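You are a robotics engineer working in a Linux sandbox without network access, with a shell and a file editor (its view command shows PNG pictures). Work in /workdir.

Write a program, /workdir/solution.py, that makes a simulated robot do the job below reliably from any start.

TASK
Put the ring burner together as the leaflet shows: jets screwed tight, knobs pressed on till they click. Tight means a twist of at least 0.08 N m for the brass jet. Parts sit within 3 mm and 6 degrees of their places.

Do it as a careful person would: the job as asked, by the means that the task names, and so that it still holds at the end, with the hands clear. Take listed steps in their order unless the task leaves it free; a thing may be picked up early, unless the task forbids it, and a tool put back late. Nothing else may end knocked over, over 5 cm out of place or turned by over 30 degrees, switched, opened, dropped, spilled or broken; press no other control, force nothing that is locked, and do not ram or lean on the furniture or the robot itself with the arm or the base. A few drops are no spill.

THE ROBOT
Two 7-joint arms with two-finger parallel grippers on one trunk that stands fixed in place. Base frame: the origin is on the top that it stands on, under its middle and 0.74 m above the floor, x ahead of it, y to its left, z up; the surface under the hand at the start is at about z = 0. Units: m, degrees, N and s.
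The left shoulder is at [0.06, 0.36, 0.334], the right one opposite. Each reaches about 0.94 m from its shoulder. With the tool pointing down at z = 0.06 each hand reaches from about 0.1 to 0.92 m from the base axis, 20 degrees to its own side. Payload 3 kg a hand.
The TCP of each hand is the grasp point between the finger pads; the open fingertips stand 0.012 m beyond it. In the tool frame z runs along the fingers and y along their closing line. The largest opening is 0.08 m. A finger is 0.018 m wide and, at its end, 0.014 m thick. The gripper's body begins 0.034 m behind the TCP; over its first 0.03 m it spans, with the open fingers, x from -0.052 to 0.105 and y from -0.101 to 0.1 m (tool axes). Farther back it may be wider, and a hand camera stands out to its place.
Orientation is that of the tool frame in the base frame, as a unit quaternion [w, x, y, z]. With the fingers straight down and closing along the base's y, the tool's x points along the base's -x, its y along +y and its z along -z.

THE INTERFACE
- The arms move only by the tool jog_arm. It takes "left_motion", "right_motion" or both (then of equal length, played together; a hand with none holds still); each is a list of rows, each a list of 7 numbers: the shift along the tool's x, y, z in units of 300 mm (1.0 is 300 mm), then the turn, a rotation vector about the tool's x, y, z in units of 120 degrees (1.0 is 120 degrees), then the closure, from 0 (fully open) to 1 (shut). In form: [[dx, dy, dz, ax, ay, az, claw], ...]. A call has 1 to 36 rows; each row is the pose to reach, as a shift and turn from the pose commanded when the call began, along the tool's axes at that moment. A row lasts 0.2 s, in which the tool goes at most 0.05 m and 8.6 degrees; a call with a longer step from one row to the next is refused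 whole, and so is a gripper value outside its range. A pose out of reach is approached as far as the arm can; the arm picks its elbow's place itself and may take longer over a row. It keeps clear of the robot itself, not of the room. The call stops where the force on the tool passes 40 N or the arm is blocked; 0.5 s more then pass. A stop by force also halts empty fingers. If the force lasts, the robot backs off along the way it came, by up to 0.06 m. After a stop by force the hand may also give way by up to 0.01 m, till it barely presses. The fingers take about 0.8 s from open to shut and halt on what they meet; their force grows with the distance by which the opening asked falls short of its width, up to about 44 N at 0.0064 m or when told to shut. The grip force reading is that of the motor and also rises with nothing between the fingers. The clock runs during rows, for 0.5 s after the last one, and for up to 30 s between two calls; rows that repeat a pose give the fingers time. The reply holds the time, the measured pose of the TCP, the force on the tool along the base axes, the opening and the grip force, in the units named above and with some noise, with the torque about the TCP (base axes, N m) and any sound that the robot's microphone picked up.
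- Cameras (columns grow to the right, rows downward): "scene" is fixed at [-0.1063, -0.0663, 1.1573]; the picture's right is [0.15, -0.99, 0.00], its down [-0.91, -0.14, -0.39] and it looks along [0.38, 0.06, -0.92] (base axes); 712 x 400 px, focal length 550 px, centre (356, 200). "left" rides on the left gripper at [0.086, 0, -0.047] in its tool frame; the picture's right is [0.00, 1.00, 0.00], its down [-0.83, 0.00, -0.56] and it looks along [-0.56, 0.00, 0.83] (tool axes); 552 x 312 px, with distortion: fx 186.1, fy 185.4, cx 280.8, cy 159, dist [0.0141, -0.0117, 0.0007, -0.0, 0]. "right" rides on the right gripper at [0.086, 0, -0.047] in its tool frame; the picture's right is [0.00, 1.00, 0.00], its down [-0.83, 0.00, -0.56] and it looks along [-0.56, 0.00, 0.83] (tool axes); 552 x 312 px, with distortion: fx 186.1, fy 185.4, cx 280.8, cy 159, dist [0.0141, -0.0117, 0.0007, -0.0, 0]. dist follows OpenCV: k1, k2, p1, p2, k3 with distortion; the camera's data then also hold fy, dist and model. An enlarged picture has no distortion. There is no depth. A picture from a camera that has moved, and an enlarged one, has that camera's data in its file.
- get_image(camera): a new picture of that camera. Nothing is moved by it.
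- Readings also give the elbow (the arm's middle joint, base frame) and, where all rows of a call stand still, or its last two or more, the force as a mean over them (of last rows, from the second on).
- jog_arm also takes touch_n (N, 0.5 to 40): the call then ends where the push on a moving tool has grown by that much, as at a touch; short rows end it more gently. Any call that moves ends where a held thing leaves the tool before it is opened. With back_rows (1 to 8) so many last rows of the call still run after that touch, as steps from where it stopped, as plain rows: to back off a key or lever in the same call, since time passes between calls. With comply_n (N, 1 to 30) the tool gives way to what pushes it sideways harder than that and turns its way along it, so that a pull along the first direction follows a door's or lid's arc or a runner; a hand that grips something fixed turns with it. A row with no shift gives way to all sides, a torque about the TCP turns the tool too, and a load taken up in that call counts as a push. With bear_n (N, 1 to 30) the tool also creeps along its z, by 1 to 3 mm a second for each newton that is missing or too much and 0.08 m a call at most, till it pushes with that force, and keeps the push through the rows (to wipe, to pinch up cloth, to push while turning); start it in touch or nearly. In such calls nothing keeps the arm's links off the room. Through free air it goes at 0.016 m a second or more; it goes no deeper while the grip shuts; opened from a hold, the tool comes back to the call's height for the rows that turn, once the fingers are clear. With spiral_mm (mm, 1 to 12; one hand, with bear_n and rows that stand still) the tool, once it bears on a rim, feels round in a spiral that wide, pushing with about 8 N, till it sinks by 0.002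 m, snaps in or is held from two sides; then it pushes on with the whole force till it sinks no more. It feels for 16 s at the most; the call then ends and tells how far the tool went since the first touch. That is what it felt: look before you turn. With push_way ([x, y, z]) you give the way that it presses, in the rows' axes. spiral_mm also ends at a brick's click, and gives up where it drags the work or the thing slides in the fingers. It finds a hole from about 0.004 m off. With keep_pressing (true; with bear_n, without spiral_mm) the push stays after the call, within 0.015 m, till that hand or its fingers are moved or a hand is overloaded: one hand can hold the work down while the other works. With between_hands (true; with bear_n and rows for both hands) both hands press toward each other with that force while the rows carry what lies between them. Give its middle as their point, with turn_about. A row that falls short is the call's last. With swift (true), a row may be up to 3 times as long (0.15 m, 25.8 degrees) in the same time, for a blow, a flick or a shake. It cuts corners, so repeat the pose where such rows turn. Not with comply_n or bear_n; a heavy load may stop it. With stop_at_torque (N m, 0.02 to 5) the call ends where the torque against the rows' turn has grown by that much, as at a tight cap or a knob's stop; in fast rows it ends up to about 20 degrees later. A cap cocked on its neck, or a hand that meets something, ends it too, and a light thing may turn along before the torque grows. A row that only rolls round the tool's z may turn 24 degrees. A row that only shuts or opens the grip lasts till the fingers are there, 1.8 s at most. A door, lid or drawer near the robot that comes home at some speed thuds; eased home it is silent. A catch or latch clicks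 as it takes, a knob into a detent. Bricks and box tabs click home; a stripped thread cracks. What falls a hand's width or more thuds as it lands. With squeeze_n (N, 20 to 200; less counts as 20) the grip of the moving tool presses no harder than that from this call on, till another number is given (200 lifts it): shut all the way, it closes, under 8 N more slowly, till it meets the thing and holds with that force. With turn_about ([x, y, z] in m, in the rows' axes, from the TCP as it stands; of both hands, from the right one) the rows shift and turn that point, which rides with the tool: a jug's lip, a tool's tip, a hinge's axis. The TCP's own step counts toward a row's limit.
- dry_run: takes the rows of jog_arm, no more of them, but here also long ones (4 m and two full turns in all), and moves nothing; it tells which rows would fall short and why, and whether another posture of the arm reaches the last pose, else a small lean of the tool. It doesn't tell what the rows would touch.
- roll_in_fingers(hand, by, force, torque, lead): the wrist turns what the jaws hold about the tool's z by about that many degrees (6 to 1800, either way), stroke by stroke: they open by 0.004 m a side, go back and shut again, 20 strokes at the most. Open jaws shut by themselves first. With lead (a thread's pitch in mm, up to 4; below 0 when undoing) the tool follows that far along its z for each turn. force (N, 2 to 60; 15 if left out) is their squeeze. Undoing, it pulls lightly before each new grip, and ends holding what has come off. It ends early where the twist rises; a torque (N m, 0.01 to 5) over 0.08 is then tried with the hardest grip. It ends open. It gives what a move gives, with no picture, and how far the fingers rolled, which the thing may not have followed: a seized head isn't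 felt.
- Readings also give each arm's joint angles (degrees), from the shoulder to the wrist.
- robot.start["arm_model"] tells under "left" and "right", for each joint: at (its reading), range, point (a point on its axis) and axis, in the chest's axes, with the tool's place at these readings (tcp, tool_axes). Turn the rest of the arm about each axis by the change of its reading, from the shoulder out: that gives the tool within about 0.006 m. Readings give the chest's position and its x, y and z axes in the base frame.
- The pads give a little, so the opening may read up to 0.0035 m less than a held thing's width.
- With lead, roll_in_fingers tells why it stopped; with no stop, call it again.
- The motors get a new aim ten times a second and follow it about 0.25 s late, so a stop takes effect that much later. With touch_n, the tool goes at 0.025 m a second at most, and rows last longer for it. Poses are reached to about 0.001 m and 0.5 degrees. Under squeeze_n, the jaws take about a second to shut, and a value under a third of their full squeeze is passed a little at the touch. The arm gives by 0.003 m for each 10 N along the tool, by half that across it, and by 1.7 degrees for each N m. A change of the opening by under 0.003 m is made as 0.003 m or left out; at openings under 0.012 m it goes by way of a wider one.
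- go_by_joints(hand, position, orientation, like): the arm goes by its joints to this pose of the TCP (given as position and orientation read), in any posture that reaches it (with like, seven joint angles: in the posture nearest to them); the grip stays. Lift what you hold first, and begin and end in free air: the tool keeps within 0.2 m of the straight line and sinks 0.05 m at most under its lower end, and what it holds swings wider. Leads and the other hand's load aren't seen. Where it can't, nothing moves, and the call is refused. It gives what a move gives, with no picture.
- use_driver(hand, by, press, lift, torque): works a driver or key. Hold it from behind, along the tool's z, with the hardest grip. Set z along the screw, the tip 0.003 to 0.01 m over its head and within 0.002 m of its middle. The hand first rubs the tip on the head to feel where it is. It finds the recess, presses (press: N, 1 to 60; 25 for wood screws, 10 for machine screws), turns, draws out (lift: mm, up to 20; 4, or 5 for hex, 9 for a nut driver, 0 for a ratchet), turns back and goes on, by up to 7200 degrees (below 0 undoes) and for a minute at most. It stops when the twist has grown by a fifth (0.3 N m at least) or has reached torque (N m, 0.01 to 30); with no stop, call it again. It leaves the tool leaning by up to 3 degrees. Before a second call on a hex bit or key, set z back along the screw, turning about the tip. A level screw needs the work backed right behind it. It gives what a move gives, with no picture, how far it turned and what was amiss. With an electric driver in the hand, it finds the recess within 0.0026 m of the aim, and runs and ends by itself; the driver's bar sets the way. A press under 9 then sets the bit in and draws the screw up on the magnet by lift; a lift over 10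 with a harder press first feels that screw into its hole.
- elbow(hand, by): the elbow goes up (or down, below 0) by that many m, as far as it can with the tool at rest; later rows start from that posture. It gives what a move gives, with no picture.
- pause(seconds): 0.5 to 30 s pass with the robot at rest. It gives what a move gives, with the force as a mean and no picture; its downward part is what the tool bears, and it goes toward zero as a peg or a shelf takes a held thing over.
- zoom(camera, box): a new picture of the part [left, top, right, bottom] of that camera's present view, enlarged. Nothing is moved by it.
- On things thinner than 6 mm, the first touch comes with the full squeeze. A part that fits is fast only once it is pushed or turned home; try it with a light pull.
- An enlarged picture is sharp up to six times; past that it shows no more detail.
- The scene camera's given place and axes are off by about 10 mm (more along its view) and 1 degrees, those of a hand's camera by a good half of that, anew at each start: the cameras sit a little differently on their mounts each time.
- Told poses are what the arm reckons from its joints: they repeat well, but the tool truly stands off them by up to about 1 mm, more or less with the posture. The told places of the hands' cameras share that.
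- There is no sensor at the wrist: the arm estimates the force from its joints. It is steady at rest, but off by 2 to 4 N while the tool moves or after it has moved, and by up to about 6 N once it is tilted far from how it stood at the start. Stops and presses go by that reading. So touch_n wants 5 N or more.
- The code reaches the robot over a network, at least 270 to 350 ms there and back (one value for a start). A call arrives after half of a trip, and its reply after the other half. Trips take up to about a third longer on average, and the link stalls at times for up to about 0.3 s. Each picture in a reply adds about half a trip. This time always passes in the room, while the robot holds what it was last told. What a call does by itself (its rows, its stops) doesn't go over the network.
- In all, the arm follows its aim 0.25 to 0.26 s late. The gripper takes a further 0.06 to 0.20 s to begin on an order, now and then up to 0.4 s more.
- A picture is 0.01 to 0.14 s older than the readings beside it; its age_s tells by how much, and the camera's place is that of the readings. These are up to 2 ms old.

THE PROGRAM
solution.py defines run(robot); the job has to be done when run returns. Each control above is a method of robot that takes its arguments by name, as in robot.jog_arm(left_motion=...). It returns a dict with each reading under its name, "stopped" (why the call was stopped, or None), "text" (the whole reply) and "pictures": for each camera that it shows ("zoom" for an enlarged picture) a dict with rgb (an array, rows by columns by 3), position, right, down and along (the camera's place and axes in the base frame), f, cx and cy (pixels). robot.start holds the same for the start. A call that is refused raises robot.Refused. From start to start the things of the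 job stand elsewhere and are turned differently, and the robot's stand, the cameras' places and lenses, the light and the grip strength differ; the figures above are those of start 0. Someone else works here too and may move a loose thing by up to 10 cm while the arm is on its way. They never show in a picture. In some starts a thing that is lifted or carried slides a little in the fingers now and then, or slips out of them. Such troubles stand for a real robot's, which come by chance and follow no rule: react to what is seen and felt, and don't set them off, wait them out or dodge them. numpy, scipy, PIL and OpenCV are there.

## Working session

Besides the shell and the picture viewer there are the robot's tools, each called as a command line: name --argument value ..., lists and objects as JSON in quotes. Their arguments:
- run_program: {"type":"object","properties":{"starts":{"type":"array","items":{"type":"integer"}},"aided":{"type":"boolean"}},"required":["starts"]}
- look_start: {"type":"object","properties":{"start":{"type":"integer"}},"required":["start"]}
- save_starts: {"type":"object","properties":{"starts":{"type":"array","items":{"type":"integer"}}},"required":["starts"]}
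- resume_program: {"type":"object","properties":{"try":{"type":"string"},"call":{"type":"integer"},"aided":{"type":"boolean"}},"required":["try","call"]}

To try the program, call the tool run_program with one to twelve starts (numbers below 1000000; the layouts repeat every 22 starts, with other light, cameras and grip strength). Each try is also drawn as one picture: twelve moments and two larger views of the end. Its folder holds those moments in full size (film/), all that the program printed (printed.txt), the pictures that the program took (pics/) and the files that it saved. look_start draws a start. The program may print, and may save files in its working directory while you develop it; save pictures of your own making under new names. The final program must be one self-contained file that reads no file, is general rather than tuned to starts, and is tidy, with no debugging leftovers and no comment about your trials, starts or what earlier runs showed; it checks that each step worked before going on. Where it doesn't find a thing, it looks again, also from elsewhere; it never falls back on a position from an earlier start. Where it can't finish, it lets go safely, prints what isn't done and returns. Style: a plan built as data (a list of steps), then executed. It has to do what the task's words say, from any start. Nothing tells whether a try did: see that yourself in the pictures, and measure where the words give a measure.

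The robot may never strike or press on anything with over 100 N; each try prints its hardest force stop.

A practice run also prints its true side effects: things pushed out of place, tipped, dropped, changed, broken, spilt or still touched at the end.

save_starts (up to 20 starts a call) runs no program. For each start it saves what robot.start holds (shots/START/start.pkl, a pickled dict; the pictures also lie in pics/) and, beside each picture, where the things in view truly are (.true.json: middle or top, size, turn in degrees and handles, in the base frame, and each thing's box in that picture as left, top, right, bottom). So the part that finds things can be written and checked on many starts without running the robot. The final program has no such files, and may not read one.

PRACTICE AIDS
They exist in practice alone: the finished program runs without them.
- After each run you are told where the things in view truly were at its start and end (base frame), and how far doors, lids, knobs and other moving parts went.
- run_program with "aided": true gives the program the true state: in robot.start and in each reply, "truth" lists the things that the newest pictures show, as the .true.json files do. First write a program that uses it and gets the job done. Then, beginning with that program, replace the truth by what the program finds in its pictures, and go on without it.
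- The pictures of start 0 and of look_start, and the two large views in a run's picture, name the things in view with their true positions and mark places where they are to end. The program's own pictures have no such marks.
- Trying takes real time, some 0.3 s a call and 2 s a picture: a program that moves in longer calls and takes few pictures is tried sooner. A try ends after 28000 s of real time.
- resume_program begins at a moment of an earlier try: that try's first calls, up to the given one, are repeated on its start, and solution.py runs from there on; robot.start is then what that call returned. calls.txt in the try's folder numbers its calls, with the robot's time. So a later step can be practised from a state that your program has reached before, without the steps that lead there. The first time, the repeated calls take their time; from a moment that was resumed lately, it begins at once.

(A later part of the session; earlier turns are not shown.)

run_program --starts '[0,1,3,5,7,11,13,19]' --aided true

```text
start 0: the program ran to its end; ended at 3313 s after 3654 calls; force stops 0; side effects: bn rest0 is still touched; picture: runs/015_start0/film.png
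truly, at the start (base frame, m): burner frame middle [0.362, -0.035, 0.041], turned -90.0 degrees; mixing tube middle [0.205, 0.257, 0.027], turned -107.0 degrees; copper air collar middle [0.201, 0.4, 0.016], turned 0.0 degrees; mixing tube middle [0.143, 0.118, 0.032], turned 144.0 degrees; copper air collar middle [0.266, 0.278, 0.019], turned -71.0 degrees; mixing tube middle [0.142, -0.047, 0.032], turned -132.0 degrees; copper air collar middle [0.293, 0.411, 0.017], turned 157.0 degrees; burner ring middle [0.504, 0.364, 0.019], turned -53.0 degrees; centre burner cup middle [0.205, 0.2, 0.019], turned 161.0 degrees; brass flame ring middle [0.521, -0.396, 0.018], turned -88.0 degrees; brass flame cap middle [0.396, 0.175, 0.019], turned 54.0 degrees; pan support middle [0.27, -0.3, 0.056], turned 0.0 degrees; pan support middle [0.27, -0.348, 0.056], turned 0.0 degrees; pan support middle [0.27, -0.396, 0.056], turned 0.0 degrees; pan support middle [0.27, -0.444, 0.056], turned 0.0 degrees; brass jet middle [0.39, -0.22, 0.022], turned -90.0 degrees
truly, at the end (base frame, m): burner frame middle [0.361, -0.035, 0.041], turned -90.0 degrees; copper air collar middle [0.2, 0.401, 0.016], turned 0.0 degrees; burner ring middle [0.381, -0.035, 0.094], turned -90.0 degrees; brass flame ring middle [0.382, -0.034, 0.105], turned -28.0 degrees; brass flame cap middle [0.38, -0.033, 0.106], turned 115.0 degrees; pan support middle [0.27, -0.299, 0.09], turned 0.0 degrees; pan support middle [0.268, -0.348, 0.055], turned 0.0 degrees; pan support middle [0.269, -0.396, 0.056], turned 0.0 degrees; pan support middle [0.269, -0.444, 0.056], turned 0.0 degrees; brass jet middle [0.38, -0.035, 0.05], turned -71.0 degrees; brass jet middle [0.379, 0.033, 0.05], turned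 164.0 degrees; brass jet middle [0.38, -0.103, 0.05], turned 20.0 degrees; red valve knob middle [0.146, -0.159, 0.011], turned -62.0 degrees; red valve knob middle [0.134, 0.02, 0.011], turned -16.0 degrees; white work board middle [0.36, -0.035, 0.016], turned -90.0 degrees; burner leaflet middle [0.633, -0.035, 0.133], turned -90.0 degrees
The middle jet is in place.
The right jet is in place.
The left jet is in place.
The middle tube is in place.
The right tube is in place.
The left tube needs another go: the fingers did not get round the tube.
The left tube needs another go: the fingers did not get round the tube.
The left tube needs another go: the tube is not seen the same way twice.
The left tube needs another go: the fingers did not get round the tube.
The left tube is in place.
The middle collar is in place.
The right collar needs another go: the collar is not seen the same way twice.
The right collar is in place.
The left collar needs another go: the right arm did not arrive (out of reach).
The left collar needs another go: the fingers did not get round the collar.
The left collar needs another go: the right arm did not arrive (out of reach).
The left collar needs another go: the right arm did not arrive (out of reach).
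The left collar needs another go: the right arm did not arrive (out of reach).
The left collar needs another go: the right arm did not arrive (out of reach).
The left collar needs another go: the right arm did not arrive (out of reach).
The left collar needs another go: the right arm did not arrive (out of reach).
GIVEN UP left collar the left collar could not be fitted
The cup is in place.
The burner ring is in place.
The flame ring needs another go: the flame ring does not sit right.
The flame ring is in place.
The flame cap is in place.
  ^^^^^^^^
    yield from _iterencode_dict(o, _current_indent_level)
    yield from chunks
    yield from chunks
    yield from chunks
    yield buf + _floatstr(value)
                ~~~~~~~~~^^^^^^^
RecursionError: maximum recursion depth exceeded

real 4821 cpu 335 sim 3312 calls 3655

start 1: the program ran to its end; ended at 564 s after 139 calls; force stops 0; side effects: none; picture: runs/015_start1/film.png
truly, at the start (base frame, m): burner frame middle [0.362, -0.135, 0.041], turned -90.0 degrees; mixing tube middle [0.154, 0.209, 0.032], turned 74.0 degrees; copper air collar middle [0.259, 0.25, 0.019], turned 86.0 degrees; mixing tube middle [0.22, 0.04, 0.042], turned -83.0 degrees; copper air collar middle [0.126, 0.026, 0.009], turned -132.0 degrees; mixing tube middle [0.235, 0.167, 0.042], turned 172.0 degrees; copper air collar middle [0.148, 0.124, 0.009], turned -68.0 degrees; burner ring middle [0.452, 0.304, 0.019], turned -89.0 degrees; centre burner cup middle [0.305, 0.093, 0.019], turned -94.0 degrees; brass flame ring middle [0.503, -0.501, 0.018], turned -64.0 degrees; brass flame cap middle [0.49, 0.055, 0.019], turned -90.0 degrees; pan support middle [0.27, -0.4, 0.056], turned 0.0 degrees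; pan support middle [0.27, -0.448, 0.056], turned 0.0 degrees; pan support middle [0.27, -0.496, 0.056], turned 0.0 degrees; pan support middle [0.27, -0.544, 0.056], turned 0.0 degrees; brass jet middle [0.371, -0.297, 0.019], turned -124.0 degrees
truly, at the end (base frame, m): burner frame middle [0.362, -0.135, 0.041], turned -90.0 degrees; mixing tube middle [0.154, 0.209, 0.032], turned 74.0 degrees; copper air collar middle [0.259, 0.25, 0.019], turned 86.0 degrees; mixing tube middle [0.22, 0.04, 0.042], turned -83.0 degrees; copper air collar middle [0.126, 0.026, 0.009], turned -132.0 degrees; mixing tube middle [0.235, 0.167, 0.042], turned 172.0 degrees; copper air collar middle [0.148, 0.124, 0.009], turned -68.0 degrees; burner ring middle [0.452, 0.304, 0.019], turned -89.0 degrees; centre burner cup middle [0.305, 0.093, 0.019], turned -94.0 degrees; brass flame ring middle [0.503, -0.501, 0.018], turned -64.0 degrees; brass flame cap middle [0.49, 0.055, 0.019], turned -90.0 degrees; pan support middle [0.27, -0.4, 0.056], turned 0.0 degrees; pan support middle [0.27, -0.448, 0.056], turned 0.0 degrees; pan support middle [0.27, -0.496, 0.056], turned 0.0 degrees; pan support middle [0.27, -0.544, 0.056], turned 0.0 degrees; brass jet middle [0.371, -0.297, 0.019], turned -124.0 degrees
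no room to rise.
The pan support 3 needs another go: the right arm has no room to rise.
The pan support 3 needs another go: the right arm has no room to rise.
GIVEN UP pan support 3 the pan support 3 could not be fitted
The pan support 4 needs another go: the right arm has no room to rise.
The pan support 4 needs another go: the right arm has no room to rise.
The pan support 4 needs another go: the right arm has no room to rise.
The pan support 4 needs another go: the right arm has no room to rise.
The pan support 4 needs another go: the right arm has no room to rise.
The pan support 4 needs another go: the right arm has no room to rise.
The pan support 4 needs another go: the right arm has no room to rise.
The pan support 4 needs another go: the right arm has no room to rise.
GIVEN UP pan support 4 the pan support 4 could not be fitted
The right knob needs another go: the right arm has no room to rise.
The right knob needs another go: the right arm has no room to rise.
The right knob needs another go: the right arm has no room to rise.
The right knob needs another go: the right arm has no room to rise.
The right knob needs another go: the right arm has no room to rise.
The right knob needs another go: the right arm has no room to rise.
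The right knob needs another go: the right arm has no room to rise.
The right knob needs another go: the right arm has no room to rise.
GIVEN UP right knob the right knob could not be fitted
The left knob needs another go: the right arm has no room to rise.
The left knob needs another go: the right arm has no room to rise.
The left knob needs another go: the right arm has no room to rise.
The left knob needs another go: the right arm has no room to rise.
The left knob needs another go: the right arm has no room to rise.
The left knob needs another go: the right arm has no room to rise.
The left knob needs another go: the right arm has no room to rise.
The left knob needs another go: the right arm has no room to rise.
GIVEN UP left knob the left knob could not be fitted
Withdrawing needs another go: the right arm has no room to rise.
Withdrawing needs another go: the right arm has no room to rise.
Withdrawing needs another go: the right arm has no room to rise.
Not done: right jet, left jet, middle tube, right tube, left tube, middle collar, right collar, left collar, cup, burner ring, flame ring, flame cap, pan support 1, pan support 2, pan support 3, pan support 4, right knob, left knob.
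real 854 cpu 216 sim 564 calls 139

start 3: the program ran to its end; ended at 2738 s after 1102 calls; force stops 0; side effects: none; picture: runs/015_start3/film.png
truly, at the start (base frame, m): burner frame middle [0.362, -0.135, 0.041], turned -90.0 degrees; mixing tube middle [0.301, 0.154, 0.042], turned 97.0 degrees; copper air collar middle [0.134, 0.154, 0.009], turned -112.0 degrees; mixing tube middle [0.129, 0.009, 0.032], turned 120.0 degrees; copper air collar middle [0.32, 0.271, 0.019], turned 98.0 degrees; mixing tube middle [0.142, 0.235, 0.032], turned 33.0 degrees; copper air collar middle [0.218, 0.297, 0.019], turned 81.0 degrees; burner ring middle [0.456, 0.247, 0.019], turned 4.0 degrees; centre burner cup middle [0.295, 0.055, 0.019], turned -90.0 degrees; brass flame ring middle [0.495, -0.545, 0.017], turned 18.0 degrees; brass flame cap middle [0.392, 0.053, 0.019], turned -180.0 degrees; pan support middle [0.27, -0.4, 0.056], turned 0.0 degrees; pan support middle [0.27, -0.448, 0.056], turned 0.0 degrees; pan support middle [0.27, -0.496, 0.056], turned 0.0 degrees; pan support middle [0.27, -0.544, 0.056], turned 0.0 degrees; brass jet middle [0.327, -0.349, 0.018], turned 68.0 degrees
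truly, at the end (base frame, m): burner frame middle [0.362, -0.135, 0.041], turned -90.0 degrees; mixing tube middle [0.381, -0.135, 0.062], turned 68.0 degrees; copper air collar middle [0.381, -0.204, 0.043], turned -173.0 degrees; mixing tube middle [0.381, -0.067, 0.062], turned -134.0 degrees; copper air collar middle [0.381, -0.135, 0.043], turned 54.0 degrees; mixing tube middle [0.381, -0.203, 0.062], turned 108.0 degrees; burner ring middle [0.381, -0.135, 0.094], turned -90.0 degrees; centre burner cup middle [0.38, -0.135, 0.094], turned -134.0 degrees; brass flame ring middle [0.382, -0.135, 0.105], turned 142.0 degrees; brass flame cap middle [0.381, -0.134, 0.106], turned -136.0 degrees; pan support middle [0.27, -0.4, 0.056], turned 0.0 degrees; pan support middle [0.445, -0.2, 0.091], turned -45.0 degrees; pan support middle [0.316, -0.07, 0.091], turned 135.0 degrees; pan support middle [0.315, -0.2, 0.091], turned -135.0 degrees; brass jet middle [0.38, -0.067, 0.05], turned -160.0 degrees; brass jet middle [0.38, -0.135, 0.05], turned 40.0 degrees
The middle jet is in place.
The right jet is in place.
The left jet needs another go: the jet is not seen the same way twice.
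The left jet is in place.
The middle tube is in place.
The right tube is in place.
The left tube is in place.
The middle collar is in place.
The right collar is in place.
The left collar is in place.
The cup is in place.
The burner ring is in place.
The flame ring is in place.
The flame cap is in place.
The pan support 1 is in place.
The pan support 2 is in place.
The pan support 3 is in place.
The pan support 4 needs another go: the pan support is not seen the same way twice.
The pan support 4 needs another go: the pan support is not seen the same way twice.
The pan support 4 needs another go: the pan support is not seen the same way twice.
The pan support 4 needs another go: the pan support is not seen the same way twice.
The pan support 4 needs another go: the pan support is not seen the same way twice.
The pan support 4 needs another go: the fingers can't get at that pan support.
The pan support 4 needs another go: the fingers can't get at a pan support.
The pan support 4 needs another go: the pan support is not seen the same way twice.
GIVEN UP pan support 4 the pan support 4 could not be fitted
Stopped: dev time limit.
Not done: pan support 4, right knob, left knob.
real 3686 cpu 489 sim 2737 calls 1102

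start 5: the program ran to its end; ended at 1144 s after 446 calls; force stops 0; side effects: none; picture: runs/015_start5/film.png
truly, at the start (base frame, m): burner frame middle [0.362, -0.135, 0.041], turned -90.0 degrees; mixing tube middle [0.21, 0.246, 0.042], turned -176.0 degrees; copper air collar middle [0.142, 0.091, 0.009], turned 41.0 degrees; mixing tube middle [0.298, 0.182, 0.042], turned -90.0 degrees; copper air collar middle [0.282, 0.111, 0.019], turned 82.0 degrees; mixing tube middle [0.138, -0.07, 0.019], turned -88.0 degrees; copper air collar middle [0.139, 0.229, 0.009], turned -85.0 degrees; burner ring middle [0.435, 0.262, 0.019], turned -95.0 degrees; centre burner cup middle [0.168, -0.003, 0.015], turned 173.0 degrees; brass flame ring middle [0.489, -0.53, 0.018], turned -133.0 degrees; brass flame cap middle [0.361, 0.077, 0.019], turned 11.0 degrees; pan support middle [0.27, -0.4, 0.056], turned 0.0 degrees; pan support middle [0.27, -0.448, 0.056], turned 0.0 degrees; pan support middle [0.27, -0.496, 0.056], turned 0.0 degrees; pan support middle [0.27, -0.544, 0.056], turned 0.0 degrees; brass jet middle [0.504, -0.356, 0.018], turned 165.0 degrees
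truly, at the end (base frame, m): burner frame middle [0.362, -0.135, 0.041], turned -90.0 degrees; mixing tube middle [0.21, 0.246, 0.042], turned -176.0 degrees; copper air collar middle [0.142, 0.091, 0.009], turned 41.0 degrees; mixing tube middle [0.381, -0.135, 0.062], turned -120.0 degrees; copper air collar middle [0.282, 0.111, 0.019], turned 82.0 degrees; mixing tube middle [0.138, -0.07, 0.019], turned -88.0 degrees; copper air collar middle [0.139, 0.229, 0.009], turned -85.0 degrees; burner ring middle [0.435, 0.262, 0.019], turned -95.0 degrees; centre burner cup middle [0.168, -0.003, 0.015], turned 173.0 degrees; brass flame ring middle [0.489, -0.53, 0.018], turned -133.0 degrees; brass flame cap middle [0.361, 0.077, 0.019], turned 11.0 degrees; brass jet middle [0.38, -0.135, 0.05], turned 69.0 degrees; brass jet middle [0.38, -0.203, 0.05], turned 18.0 degrees; brass jet middle [0.38, -0.067, 0.05], turned 42.0 degrees; red valve knob middle [0.139, -0.2, 0.011], turned -50.0 degrees; white work board middle [0.36, -0.135, 0.016], turned -90.0 degrees
needs another go: the right arm did not arrive (out of reach).
The pan support 4 needs another go: the right arm did not arrive (out of reach).
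The pan support 4 needs another go: the right arm did not arrive (out of reach).
The pan support 4 needs another go: the right arm did not arrive (out of reach).
The pan support 4 needs another go: the right arm did not arrive (out of reach).
The pan support 4 needs another go: the right arm did not arrive (out of reach).
The pan support 4 needs another go: the right arm did not arrive (out of reach).
The pan support 4 needs another go: the right arm did not arrive (out of reach).
GIVEN UP pan support 4 the pan support 4 could not be fitted
The right knob needs another go: the right arm did not arrive (out of reach).
The right knob needs another go: the right arm did not arrive (out of reach).
The right knob needs another go: the right arm did not arrive (out of reach).
The right knob needs another go: the right arm did not arrive (out of reach).
The right knob needs another go: the right arm did not arrive (out of reach).
The right knob needs another go: the right arm did not arrive (out of reach).
The right knob needs another go: the right arm did not arrive (out of reach).
The right knob needs another go: the right arm did not arrive (out of reach).
GIVEN UP right knob the right knob could not be fitted
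The left knob needs another go: the right arm did not arrive (out of reach).
The left knob needs another go: the right arm did not arrive (out of reach).
The left knob needs another go: the right arm did not arrive (out of reach).
The left knob needs another go: the right arm did not arrive (out of reach).
The left knob needs another go: the right arm did not arrive (out of reach).
The left knob needs another go: the right arm did not arrive (out of reach).
The left knob needs another go: the right arm did not arrive (out of reach).
The left knob needs another go: the right arm did not arrive (out of reach).
GIVEN UP left knob the left knob could not be fitted
Withdrawing needs another go: the right arm did not arrive (out of reach).
Withdrawing needs another go: the right arm did not arrive (out of reach).
Withdrawing needs another go: the right arm did not arrive (out of reach).
Not done: right tube, left tube, middle collar, right collar, left collar, cup, burner ring, flame ring, flame cap, pan support 1, pan support 2, pan support 3, pan support 4, right knob, left knob.
real 1830 cpu 291 sim 1144 calls 446

start 7: the program ran to its end; ended at 1719 s after 767 calls; force stops 0; side effects: none; picture: runs/015_start7/film.png
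truly, at the start (base frame, m): burner frame middle [0.362, -0.135, 0.041], turned -90.0 degrees; mixing tube middle [0.298, 0.26, 0.042], turned -90.0 degrees; copper air collar middle [0.202, 0.298, 0.017], turned 131.0 degrees; mixing tube middle [0.297, 0.033, 0.042], turned 8.0 degrees; copper air collar middle [0.261, 0.154, 0.019], turned 42.0 degrees; mixing tube middle [0.134, 0.166, 0.032], turned -117.0 degrees; copper air collar middle [0.129, -0.071, 0.009], turned -111.0 degrees; burner ring middle [0.48, 0.202, 0.019], turned 93.0 degrees; centre burner cup middle [0.142, 0.077, 0.009], turned 106.0 degrees; brass flame ring middle [0.417, -0.573, 0.018], turned -172.0 degrees; brass flame cap middle [0.429, 0.056, 0.019], turned 159.0 degrees; pan support middle [0.27, -0.4, 0.056], turned 0.0 degrees; pan support middle [0.27, -0.448, 0.056], turned 0.0 degrees; pan support middle [0.27, -0.496, 0.056], turned 0.0 degrees; pan support middle [0.27, -0.544, 0.056], turned 0.0 degrees; brass jet middle [0.489, -0.36, 0.018], turned -154.0 degrees
truly, at the end (base frame, m): burner frame middle [0.362, -0.135, 0.041], turned -90.0 degrees; copper air collar middle [0.379, -0.135, 0.043], turned -3.0 degrees; burner ring middle [0.38, -0.135, 0.094], turned 90.0 degrees; centre burner cup middle [0.381, -0.136, 0.094], turned 0.0 degrees; brass flame ring middle [0.38, -0.135, 0.105], turned -110.0 degrees; brass flame cap middle [0.381, -0.135, 0.106], turned 129.0 degrees; pan support middle [0.27, -0.4, 0.056], turned 0.0 degrees; pan support middle [0.445, -0.2, 0.091], turned -45.0 degrees; pan support middle [0.316, -0.07, 0.091], turned 135.0 degrees; pan support middle [0.315, -0.2, 0.091], turned -135.0 degrees; red valve knob middle [0.18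, -0.475, 0.017], turned 121.0 degrees; red valve knob middle [0.149, -0.226, 0.011], turned -161.0 degrees; white work board middle [0.36, -0.135, 0.016], turned -90.0 degrees; burner leaflet middle [0.633, -0.135, 0.133], turned -90.0 degrees
The middle jet is in place.
The right jet is in place.
The left jet needs another go: the right arm did not arrive (out of reach).
The left jet needs another go: the right arm did not arrive (out of reach).
The left jet needs another go: the right arm did not arrive (out of reach).
The left jet needs another go: the right arm did not arrive (out of reach).
The left jet needs another go: the right arm did not arrive (out of reach).
The left jet needs another go: the right arm did not arrive (out of reach).
The left jet needs another go: the right arm did not arrive (out of reach).
The left jet needs another go: the right arm did not arrive (out of reach).
GIVEN UP left jet the left jet could not be fitted
The middle tube is in place.
The right tube is in place.
The left tube is in place.
The middle collar is in place.
The right collar is in place.
The left collar is in place.
The cup is in place.
The burner ring is in place.
The flame ring is in place.
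The flame cap is in place.
The pan support 1 is in place.
The pan support 2 is in place.
The pan support 3 needs another go: the fingers can't get at that pan support.
The pan support 3 is in place.
The pan support 4 needs another go: the fingers can't get at a pan support.
The pan support 4 needs another go: the fingers can't get at that pan support.
The pan support 4 needs another go: the fingers can't get at a pan support.
The pan support 4 needs another go: the pan support is not seen the same way twice.
 ~~^^^^^^^^
  File "solution.py", line 1806, in fit_part
    arm = self.pick(step)
  File "solution.py", line 1648, in pick
    sharp = self.spot(arm, thing)
  File "solution.py", line 1959, in w
    try: r=fn(*a,**k); return r
           ~~^^^^^^^^
  File "solution.py", line 1549, in spot
    if self.find(arm, thing, 12, 1):
       ~~~~~~~~~^^^^^^^^^^^^^^^^^^^
  File "solution.py", line 1543, in find
    for thing.T in search(thing.kind, 1, [view], places, self.room.bodies(thing), thing.T):
                   ~~~~~~^^^^^^^^^^^^^^^^^^^^^^^^^^^^^^^^^^^^^^^^^^^^^^^^^^^^^^^^^^^^^^^^^
  File "solution.py", line 1234, in search
    best, share = max((settle(kind, rival, views, bodies) for rival in rivals), key=lambda pair: pair[0].score)
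                  ~~~^^^^^^^^^^^^^^^^^^^^^^^^^^^^^^^^^^^^^^^^^^^^^^^^^^^^^^^^^^^^^^^^^^^^^^^^^^^^^^^^^^^^^^^^^^
ValueError: max() iterable argument is empty

real 2593 cpu 295 sim 1718 calls 767

start 11: the program ran to its end; ended at 2258 s after 1063 calls; force stops 0; side effects: none; picture: runs/015_start11/film.png
truly, at the start (base frame, m): burner frame middle [0.362, -0.235, 0.041], turned -90.0 degrees; mixing tube middle [0.296, 0.108, 0.042], turned -174.0 degrees; copper air collar middle [0.144, 0.144, 0.009], turned -165.0 degrees; mixing tube middle [0.213, 0.149, 0.042], turned -140.0 degrees; copper air collar middle [0.161, -0.092, 0.009], turned -16.0 degrees; mixing tube middle [0.229, 0.044, 0.042], turned -138.0 degrees; copper air collar middle [0.13, 0.056, 0.009], turned 90.0 degrees; burner ring middle [0.481, 0.181, 0.019], turned 73.0 degrees; centre burner cup middle [0.236, -0.062, 0.019], turned 6.0 degrees; brass flame ring middle [0.47, -0.616, 0.018], turned -40.0 degrees; brass flame cap middle [0.49, -0.045, 0.019], turned -90.0 degrees; pan support middle [0.27, -0.5, 0.056], turned 0.0 degrees; pan support middle [0.27, -0.548, 0.056], turned 0.0 degrees; pan support middle [0.27, -0.596, 0.056], turned 0.0 degrees; pan support middle [0.27, -0.644, 0.056], turned 0.0 degrees; brass jet middle [0.39, -0.42, 0.022], turned -90.0 degrees
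truly, at the end (base frame, m): burner frame middle [0.362, -0.235, 0.041], turned -90.0 degrees; copper air collar middle [0.38, -0.236, 0.043], turned 116.0 degrees; mixing tube middle [0.381, -0.303, 0.062], turned -170.0 degrees; copper air collar middle [0.381, -0.303, 0.043], turned -103.0 degrees; copper air collar middle [0.38, -0.168, 0.043], turned 125.0 degrees; burner ring middle [0.381, -0.235, 0.094], turned 91.0 degrees; centre burner cup middle [0.381, -0.235, 0.094], turned 5.0 degrees; brass flame ring middle [0.381, -0.236, 0.105], turned 95.0 degrees; brass flame cap middle [0.381, -0.236, 0.106], turned 115.0 degrees; pan support middle [0.27, -0.5, 0.056], turned 0.0 degrees; pan support middle [0.27, -0.596, 0.056], turned 0.0 degrees; pan support middle [0.315, -0.3, 0.091], turned -135.0 degrees; brass jet middle [0.38, -0.303, 0.05], turned -14.0 degrees; red valve knob middle [0.172, -0.457, 0.011], turned -23.0 degrees; red valve knob middle [0.168, -0.272, 0.011], turned -161.0 degrees; white work board middle [0.36, -0.235, 0.016], turned -90.0 degrees
The middle jet is in place.
The right jet is in place.
The left jet needs another go: the right arm finds no clear way.
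The left jet needs another go: the right arm did not arrive (stopped in row 8 (right hand): the arm was blocked (arm near the robot's body); the commanded pose is now the measured one).
The left jet is in place.
The middle tube is in place.
The right tube needs another go: the tube slipped out of the fingers.
The right tube is in place.
The left tube is in place.
The middle collar is in place.
The right collar needs another go: the collar slipped out of the fingers.
The right collar is in place.
The left collar is in place.
The cup needs another go: the left arm did not arrive (out of reach).
The cup is in place.
The burner ring is in place.
The flame ring is in place.
The flame cap needs another go: the left arm did not arrive (out of reach).
The flame cap needs another go: the fingers can't get at a flame cap.
The flame cap needs another go: the fingers can't get at a flame cap.
The flame cap needs another go: the fingers can't get at a flame cap.
The flame cap needs another go: no flame cap was found.
The flame cap needs another go: the fingers can't get at a flame cap.
The flame cap needs another go: the fingers can't get at a flame cap.
The flame cap needs another go: no flame cap was found.
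GIVEN UP flame cap the flame cap could not be fitted
The pan support 1 is in place.
Stopped: dev time limit.
Not done: flame cap, pan support 2, pan support 3, pan support 4, right knob, left knob.
real 3323 cpu 521 sim 2257 calls 1063

start 13: the program ran to its end; ended at 3197 s after 3452 calls; force stops 0; side effects: none; picture: runs/015_start13/film.png
truly, at the start (base frame, m): burner frame middle [0.362, -0.135, 0.041], turned -90.0 degrees; mixing tube middle [0.146, 0.258, 0.032], turned -110.0 degrees; copper air collar middle [0.22, 0.302, 0.019], turned 166.0 degrees; mixing tube middle [0.299, 0.259, 0.042], turned 69.0 degrees; copper air collar middle [0.224, 0.182, 0.019], turned -90.0 degrees; mixing tube middle [0.318, 0.157, 0.042], turned -14.0 degrees; copper air collar middle [0.154, -0.017, 0.009], turned -95.0 degrees; burner ring middle [0.529, 0.225, 0.019], turned -156.0 degrees; centre burner cup middle [0.149, 0.15, 0.009], turned -24.0 degrees; brass flame ring middle [0.516, -0.489, 0.018], turned -135.0 degrees; brass flame cap middle [0.428, 0.051, 0.019], turned 105.0 degrees; pan support middle [0.27, -0.4, 0.056], turned 0.0 degrees; pan support middle [0.27, -0.448, 0.056], turned 0.0 degrees; pan support middle [0.27, -0.496, 0.056], turned 0.0 degrees; pan support middle [0.27, -0.544, 0.056], turned 0.0 degrees; brass jet middle [0.415, -0.303, 0.018], turned -92.0 degrees
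truly, at the end (base frame, m): burner frame middle [0.362, -0.135, 0.041], turned -90.0 degrees; mixing tube middle [0.146, 0.258, 0.032], turned -110.0 degrees; copper air collar middle [0.22, 0.302, 0.019], turned 166.0 degrees; copper air collar middle [0.224, 0.182, 0.019], turned -90.0 degrees; mixing tube middle [0.38, -0.203, 0.062], turned -44.0 degrees; copper air collar middle [0.154, -0.017, 0.009], turned -95.0 degrees; burner ring middle [0.529, 0.225, 0.019], turned -156.0 degrees; centre burner cup middle [0.149, 0.15, 0.009], turned -24.0 degrees; brass flame ring middle [0.516, -0.489, 0.018], turned -135.0 degrees; brass flame cap middle [0.428, 0.051, 0.019], turned 105.0 degrees; pan support middle [0.27, -0.4, 0.056], turned 0.0 degrees; pan support middle [0.27, -0.448, 0.056], turned 0.0 degrees; pan support middle [0.27, -0.496, 0.056], turned 0.0 degrees; pan support middle [0.27, -0.544, 0.056], turned 0.0 degrees; brass jet middle [0.325, -0.3, 0.018], turned 128.0 degrees; brass jet middle [0.38, -0.135, 0.05], turned 154.0 degrees
The middle jet needs another go: the fingers can't get at that jet.
The middle jet is in place.
The right jet is in place.
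The left jet needs another go: the fingers can't get at a jet.
The left jet needs another go: the fingers can't get at that jet.
The left jet needs another go: the fingers can't get at a jet.
The left jet needs another go: the fingers can't get at a jet.
The left jet needs another go: the fingers can't get at a jet.
The left jet needs another go: the left arm finds no clear way.
The left jet needs another go: the fingers can't get at a jet.
The left jet needs another go: the fingers can't get at a jet.
GIVEN UP left jet the left jet could not be fitted
The middle tube is in place.
The right tube is in place.
The left tube needs another go: the fingers did not get round the tube.
The left tube needs another go: the right arm did not arrive (out of reach).
The left tube needs another go: the right arm did not arrive (out of reach).
  ^^^^^^^^
    yield from _iterencode_dict(o, _current_indent_level)
    yield from chunks
    yield from chunks
    yield from chunks
    yield buf + _floatstr(value)
                ~~~~~~~~~^^^^^^^
RecursionError: maximum recursion depth exceeded

real 4525 cpu 462 sim 3196 calls 3453

start 19: the program ran to its end; ended at 1070 s after 381 calls; force stops 0; side effects: bn collar0 is still touched; picture: runs/015_start19/film.png
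truly, at the start (base frame, m): burner frame middle [0.361, 0.065, 0.041], turned -90.0 degrees; mixing tube middle [0.163, 0.515, 0.032], turned -79.0 degrees; copper air collar middle [0.283, 0.495, 0.019], turned -10.0 degrees; mixing tube middle [0.149, 0.266, 0.032], turned 5.0 degrees; copper air collar middle [0.158, 0.145, 0.009], turned -75.0 degrees; mixing tube middle [0.145, 0.44, 0.032], turned -107.0 degrees; copper air collar middle [0.193, 0.342, 0.019], turned 136.0 degrees; burner ring middle [0.475, 0.491, 0.019], turned -56.0 degrees; centre burner cup middle [0.295, 0.255, 0.019], turned -90.0 degrees; brass flame ring middle [0.496, -0.32, 0.018], turned -120.0 degrees; brass flame cap middle [0.49, 0.255, 0.019], turned -90.0 degrees; pan support middle [0.269, -0.2, 0.056], turned 0.0 degrees; pan support middle [0.269, -0.248, 0.056], turned 0.0 degrees; pan support middle [0.269, -0.296, 0.056], turned 0.0 degrees; pan support middle [0.269, -0.344, 0.056], turned 0.0 degrees; brass jet middle [0.45, -0.113, 0.019], turned -141.0 degrees
truly, at the end (base frame, m): burner frame middle [0.361, 0.065, 0.041], turned -90.0 degrees; mixing tube middle [0.381, 0.065, 0.062], turned 162.0 degrees; copper air collar middle [0.379, -0.003, 0.126], turned -85.0 degrees; mixing tube middle [0.149, 0.266, 0.032], turned 5.0 degrees; copper air collar middle [0.381, 0.064, 0.043], turned -120.0 degrees; burner ring middle [0.475, 0.491, 0.019], turned -56.0 degrees; centre burner cup middle [0.295, 0.255, 0.019], turned -90.0 degrees; brass flame ring middle [0.496, -0.32, 0.018], turned -120.0 degrees; brass flame cap middle [0.49, 0.255, 0.019], turned -90.0 degrees; pan support middle [0.269, -0.2, 0.056], turned 0.0 degrees; pan support middle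 [0.269, -0.248, 0.056], turned 0.0 degrees; pan support middle [0.269, -0.296, 0.056], turned 0.0 degrees; pan support middle [0.269, -0.344, 0.056], turned 0.0 degrees; brass jet middle [0.38, -0.003, 0.05], turned 38.0 degrees; brass jet middle [0.38, 0.065, 0.05], turned 114.0 degrees; red valve knob middle [0.198, -0.309, 0.021], turned 119.0 degrees
et round the tube.
The middle tube needs another go: the right camera can't get there.
The middle tube needs another go: the right camera can't get there.
The middle tube needs another go: the right camera can't get there.
The middle tube needs another go: the right camera can't get there.
The middle tube is in place.
The right tube needs another go: the right camera can't get there.
The right tube needs another go: the right camera can't get there.
The right tube needs another go: the right camera can't get there.
The right tube needs another go: the right camera can't get there.
The right tube needs another go: the right camera can't get there.
The right tube needs another go: the right camera can't get there.
The right tube needs another go: the right camera can't get there.
The right tube needs another go: the right camera can't get there.
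GIVEN UP right tube the right tube could not be fitted
The left tube needs another go: the right arm did not arrive (out of reach).
The left tube needs another go: the right arm did not arrive (out of reach).
The left tube needs another go: the right arm did not arrive (out of reach).
The left tube needs another go: the right camera can't get there.
The left tube needs another go: the right camera can't get there.
The left tube needs another go: the right camera can't get there.
The left tube needs another go: the right camera can't get there.
The left tube needs another go: the fingers did not get round the tube.
GIVEN UP left tube the left tube could not be fitted
The middle collar is in place.
^^
  File "solution.py", line 1823, in carry_out
    self.fit_part(step)
    ~~~~~~~~~~~~~^^^^^^
  File "solution.py", line 1959, in w
    try: r=fn(*a,**k); return r
           ~~^^^^^^^^
  File "solution.py", line 1810, in fit_part
    if thing.kind is step.kind and (move := move or self.bring(arm, step)):
                                                    ~~~~~~~~~~^^^^^^^^^^^
  File "solution.py", line 1959, in w
    try: r=fn(*a,**k); return r
           ~~^^^^^^^^
  File "solution.py", line 1716, in bring
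    correction = self.measure_seat(arm, step)[:3, 3] - self.seat(step)[:3, 3]
                 ~~~~~~~~~~~~~~~~~^^^^^^^^^^^
  File "solution.py", line 1959, in w
    try: r=fn(*a,**k); return r
           ~~^^^^^^^^
  File "solution.py", line 1581, in measure_seat
    mate, due = self.done[name], frame @ self.plan[name].seat
                ~~~~~~~~~^^^^^^
KeyError: 'right tube'

real 1696 cpu 242 sim 1067 calls 381
```

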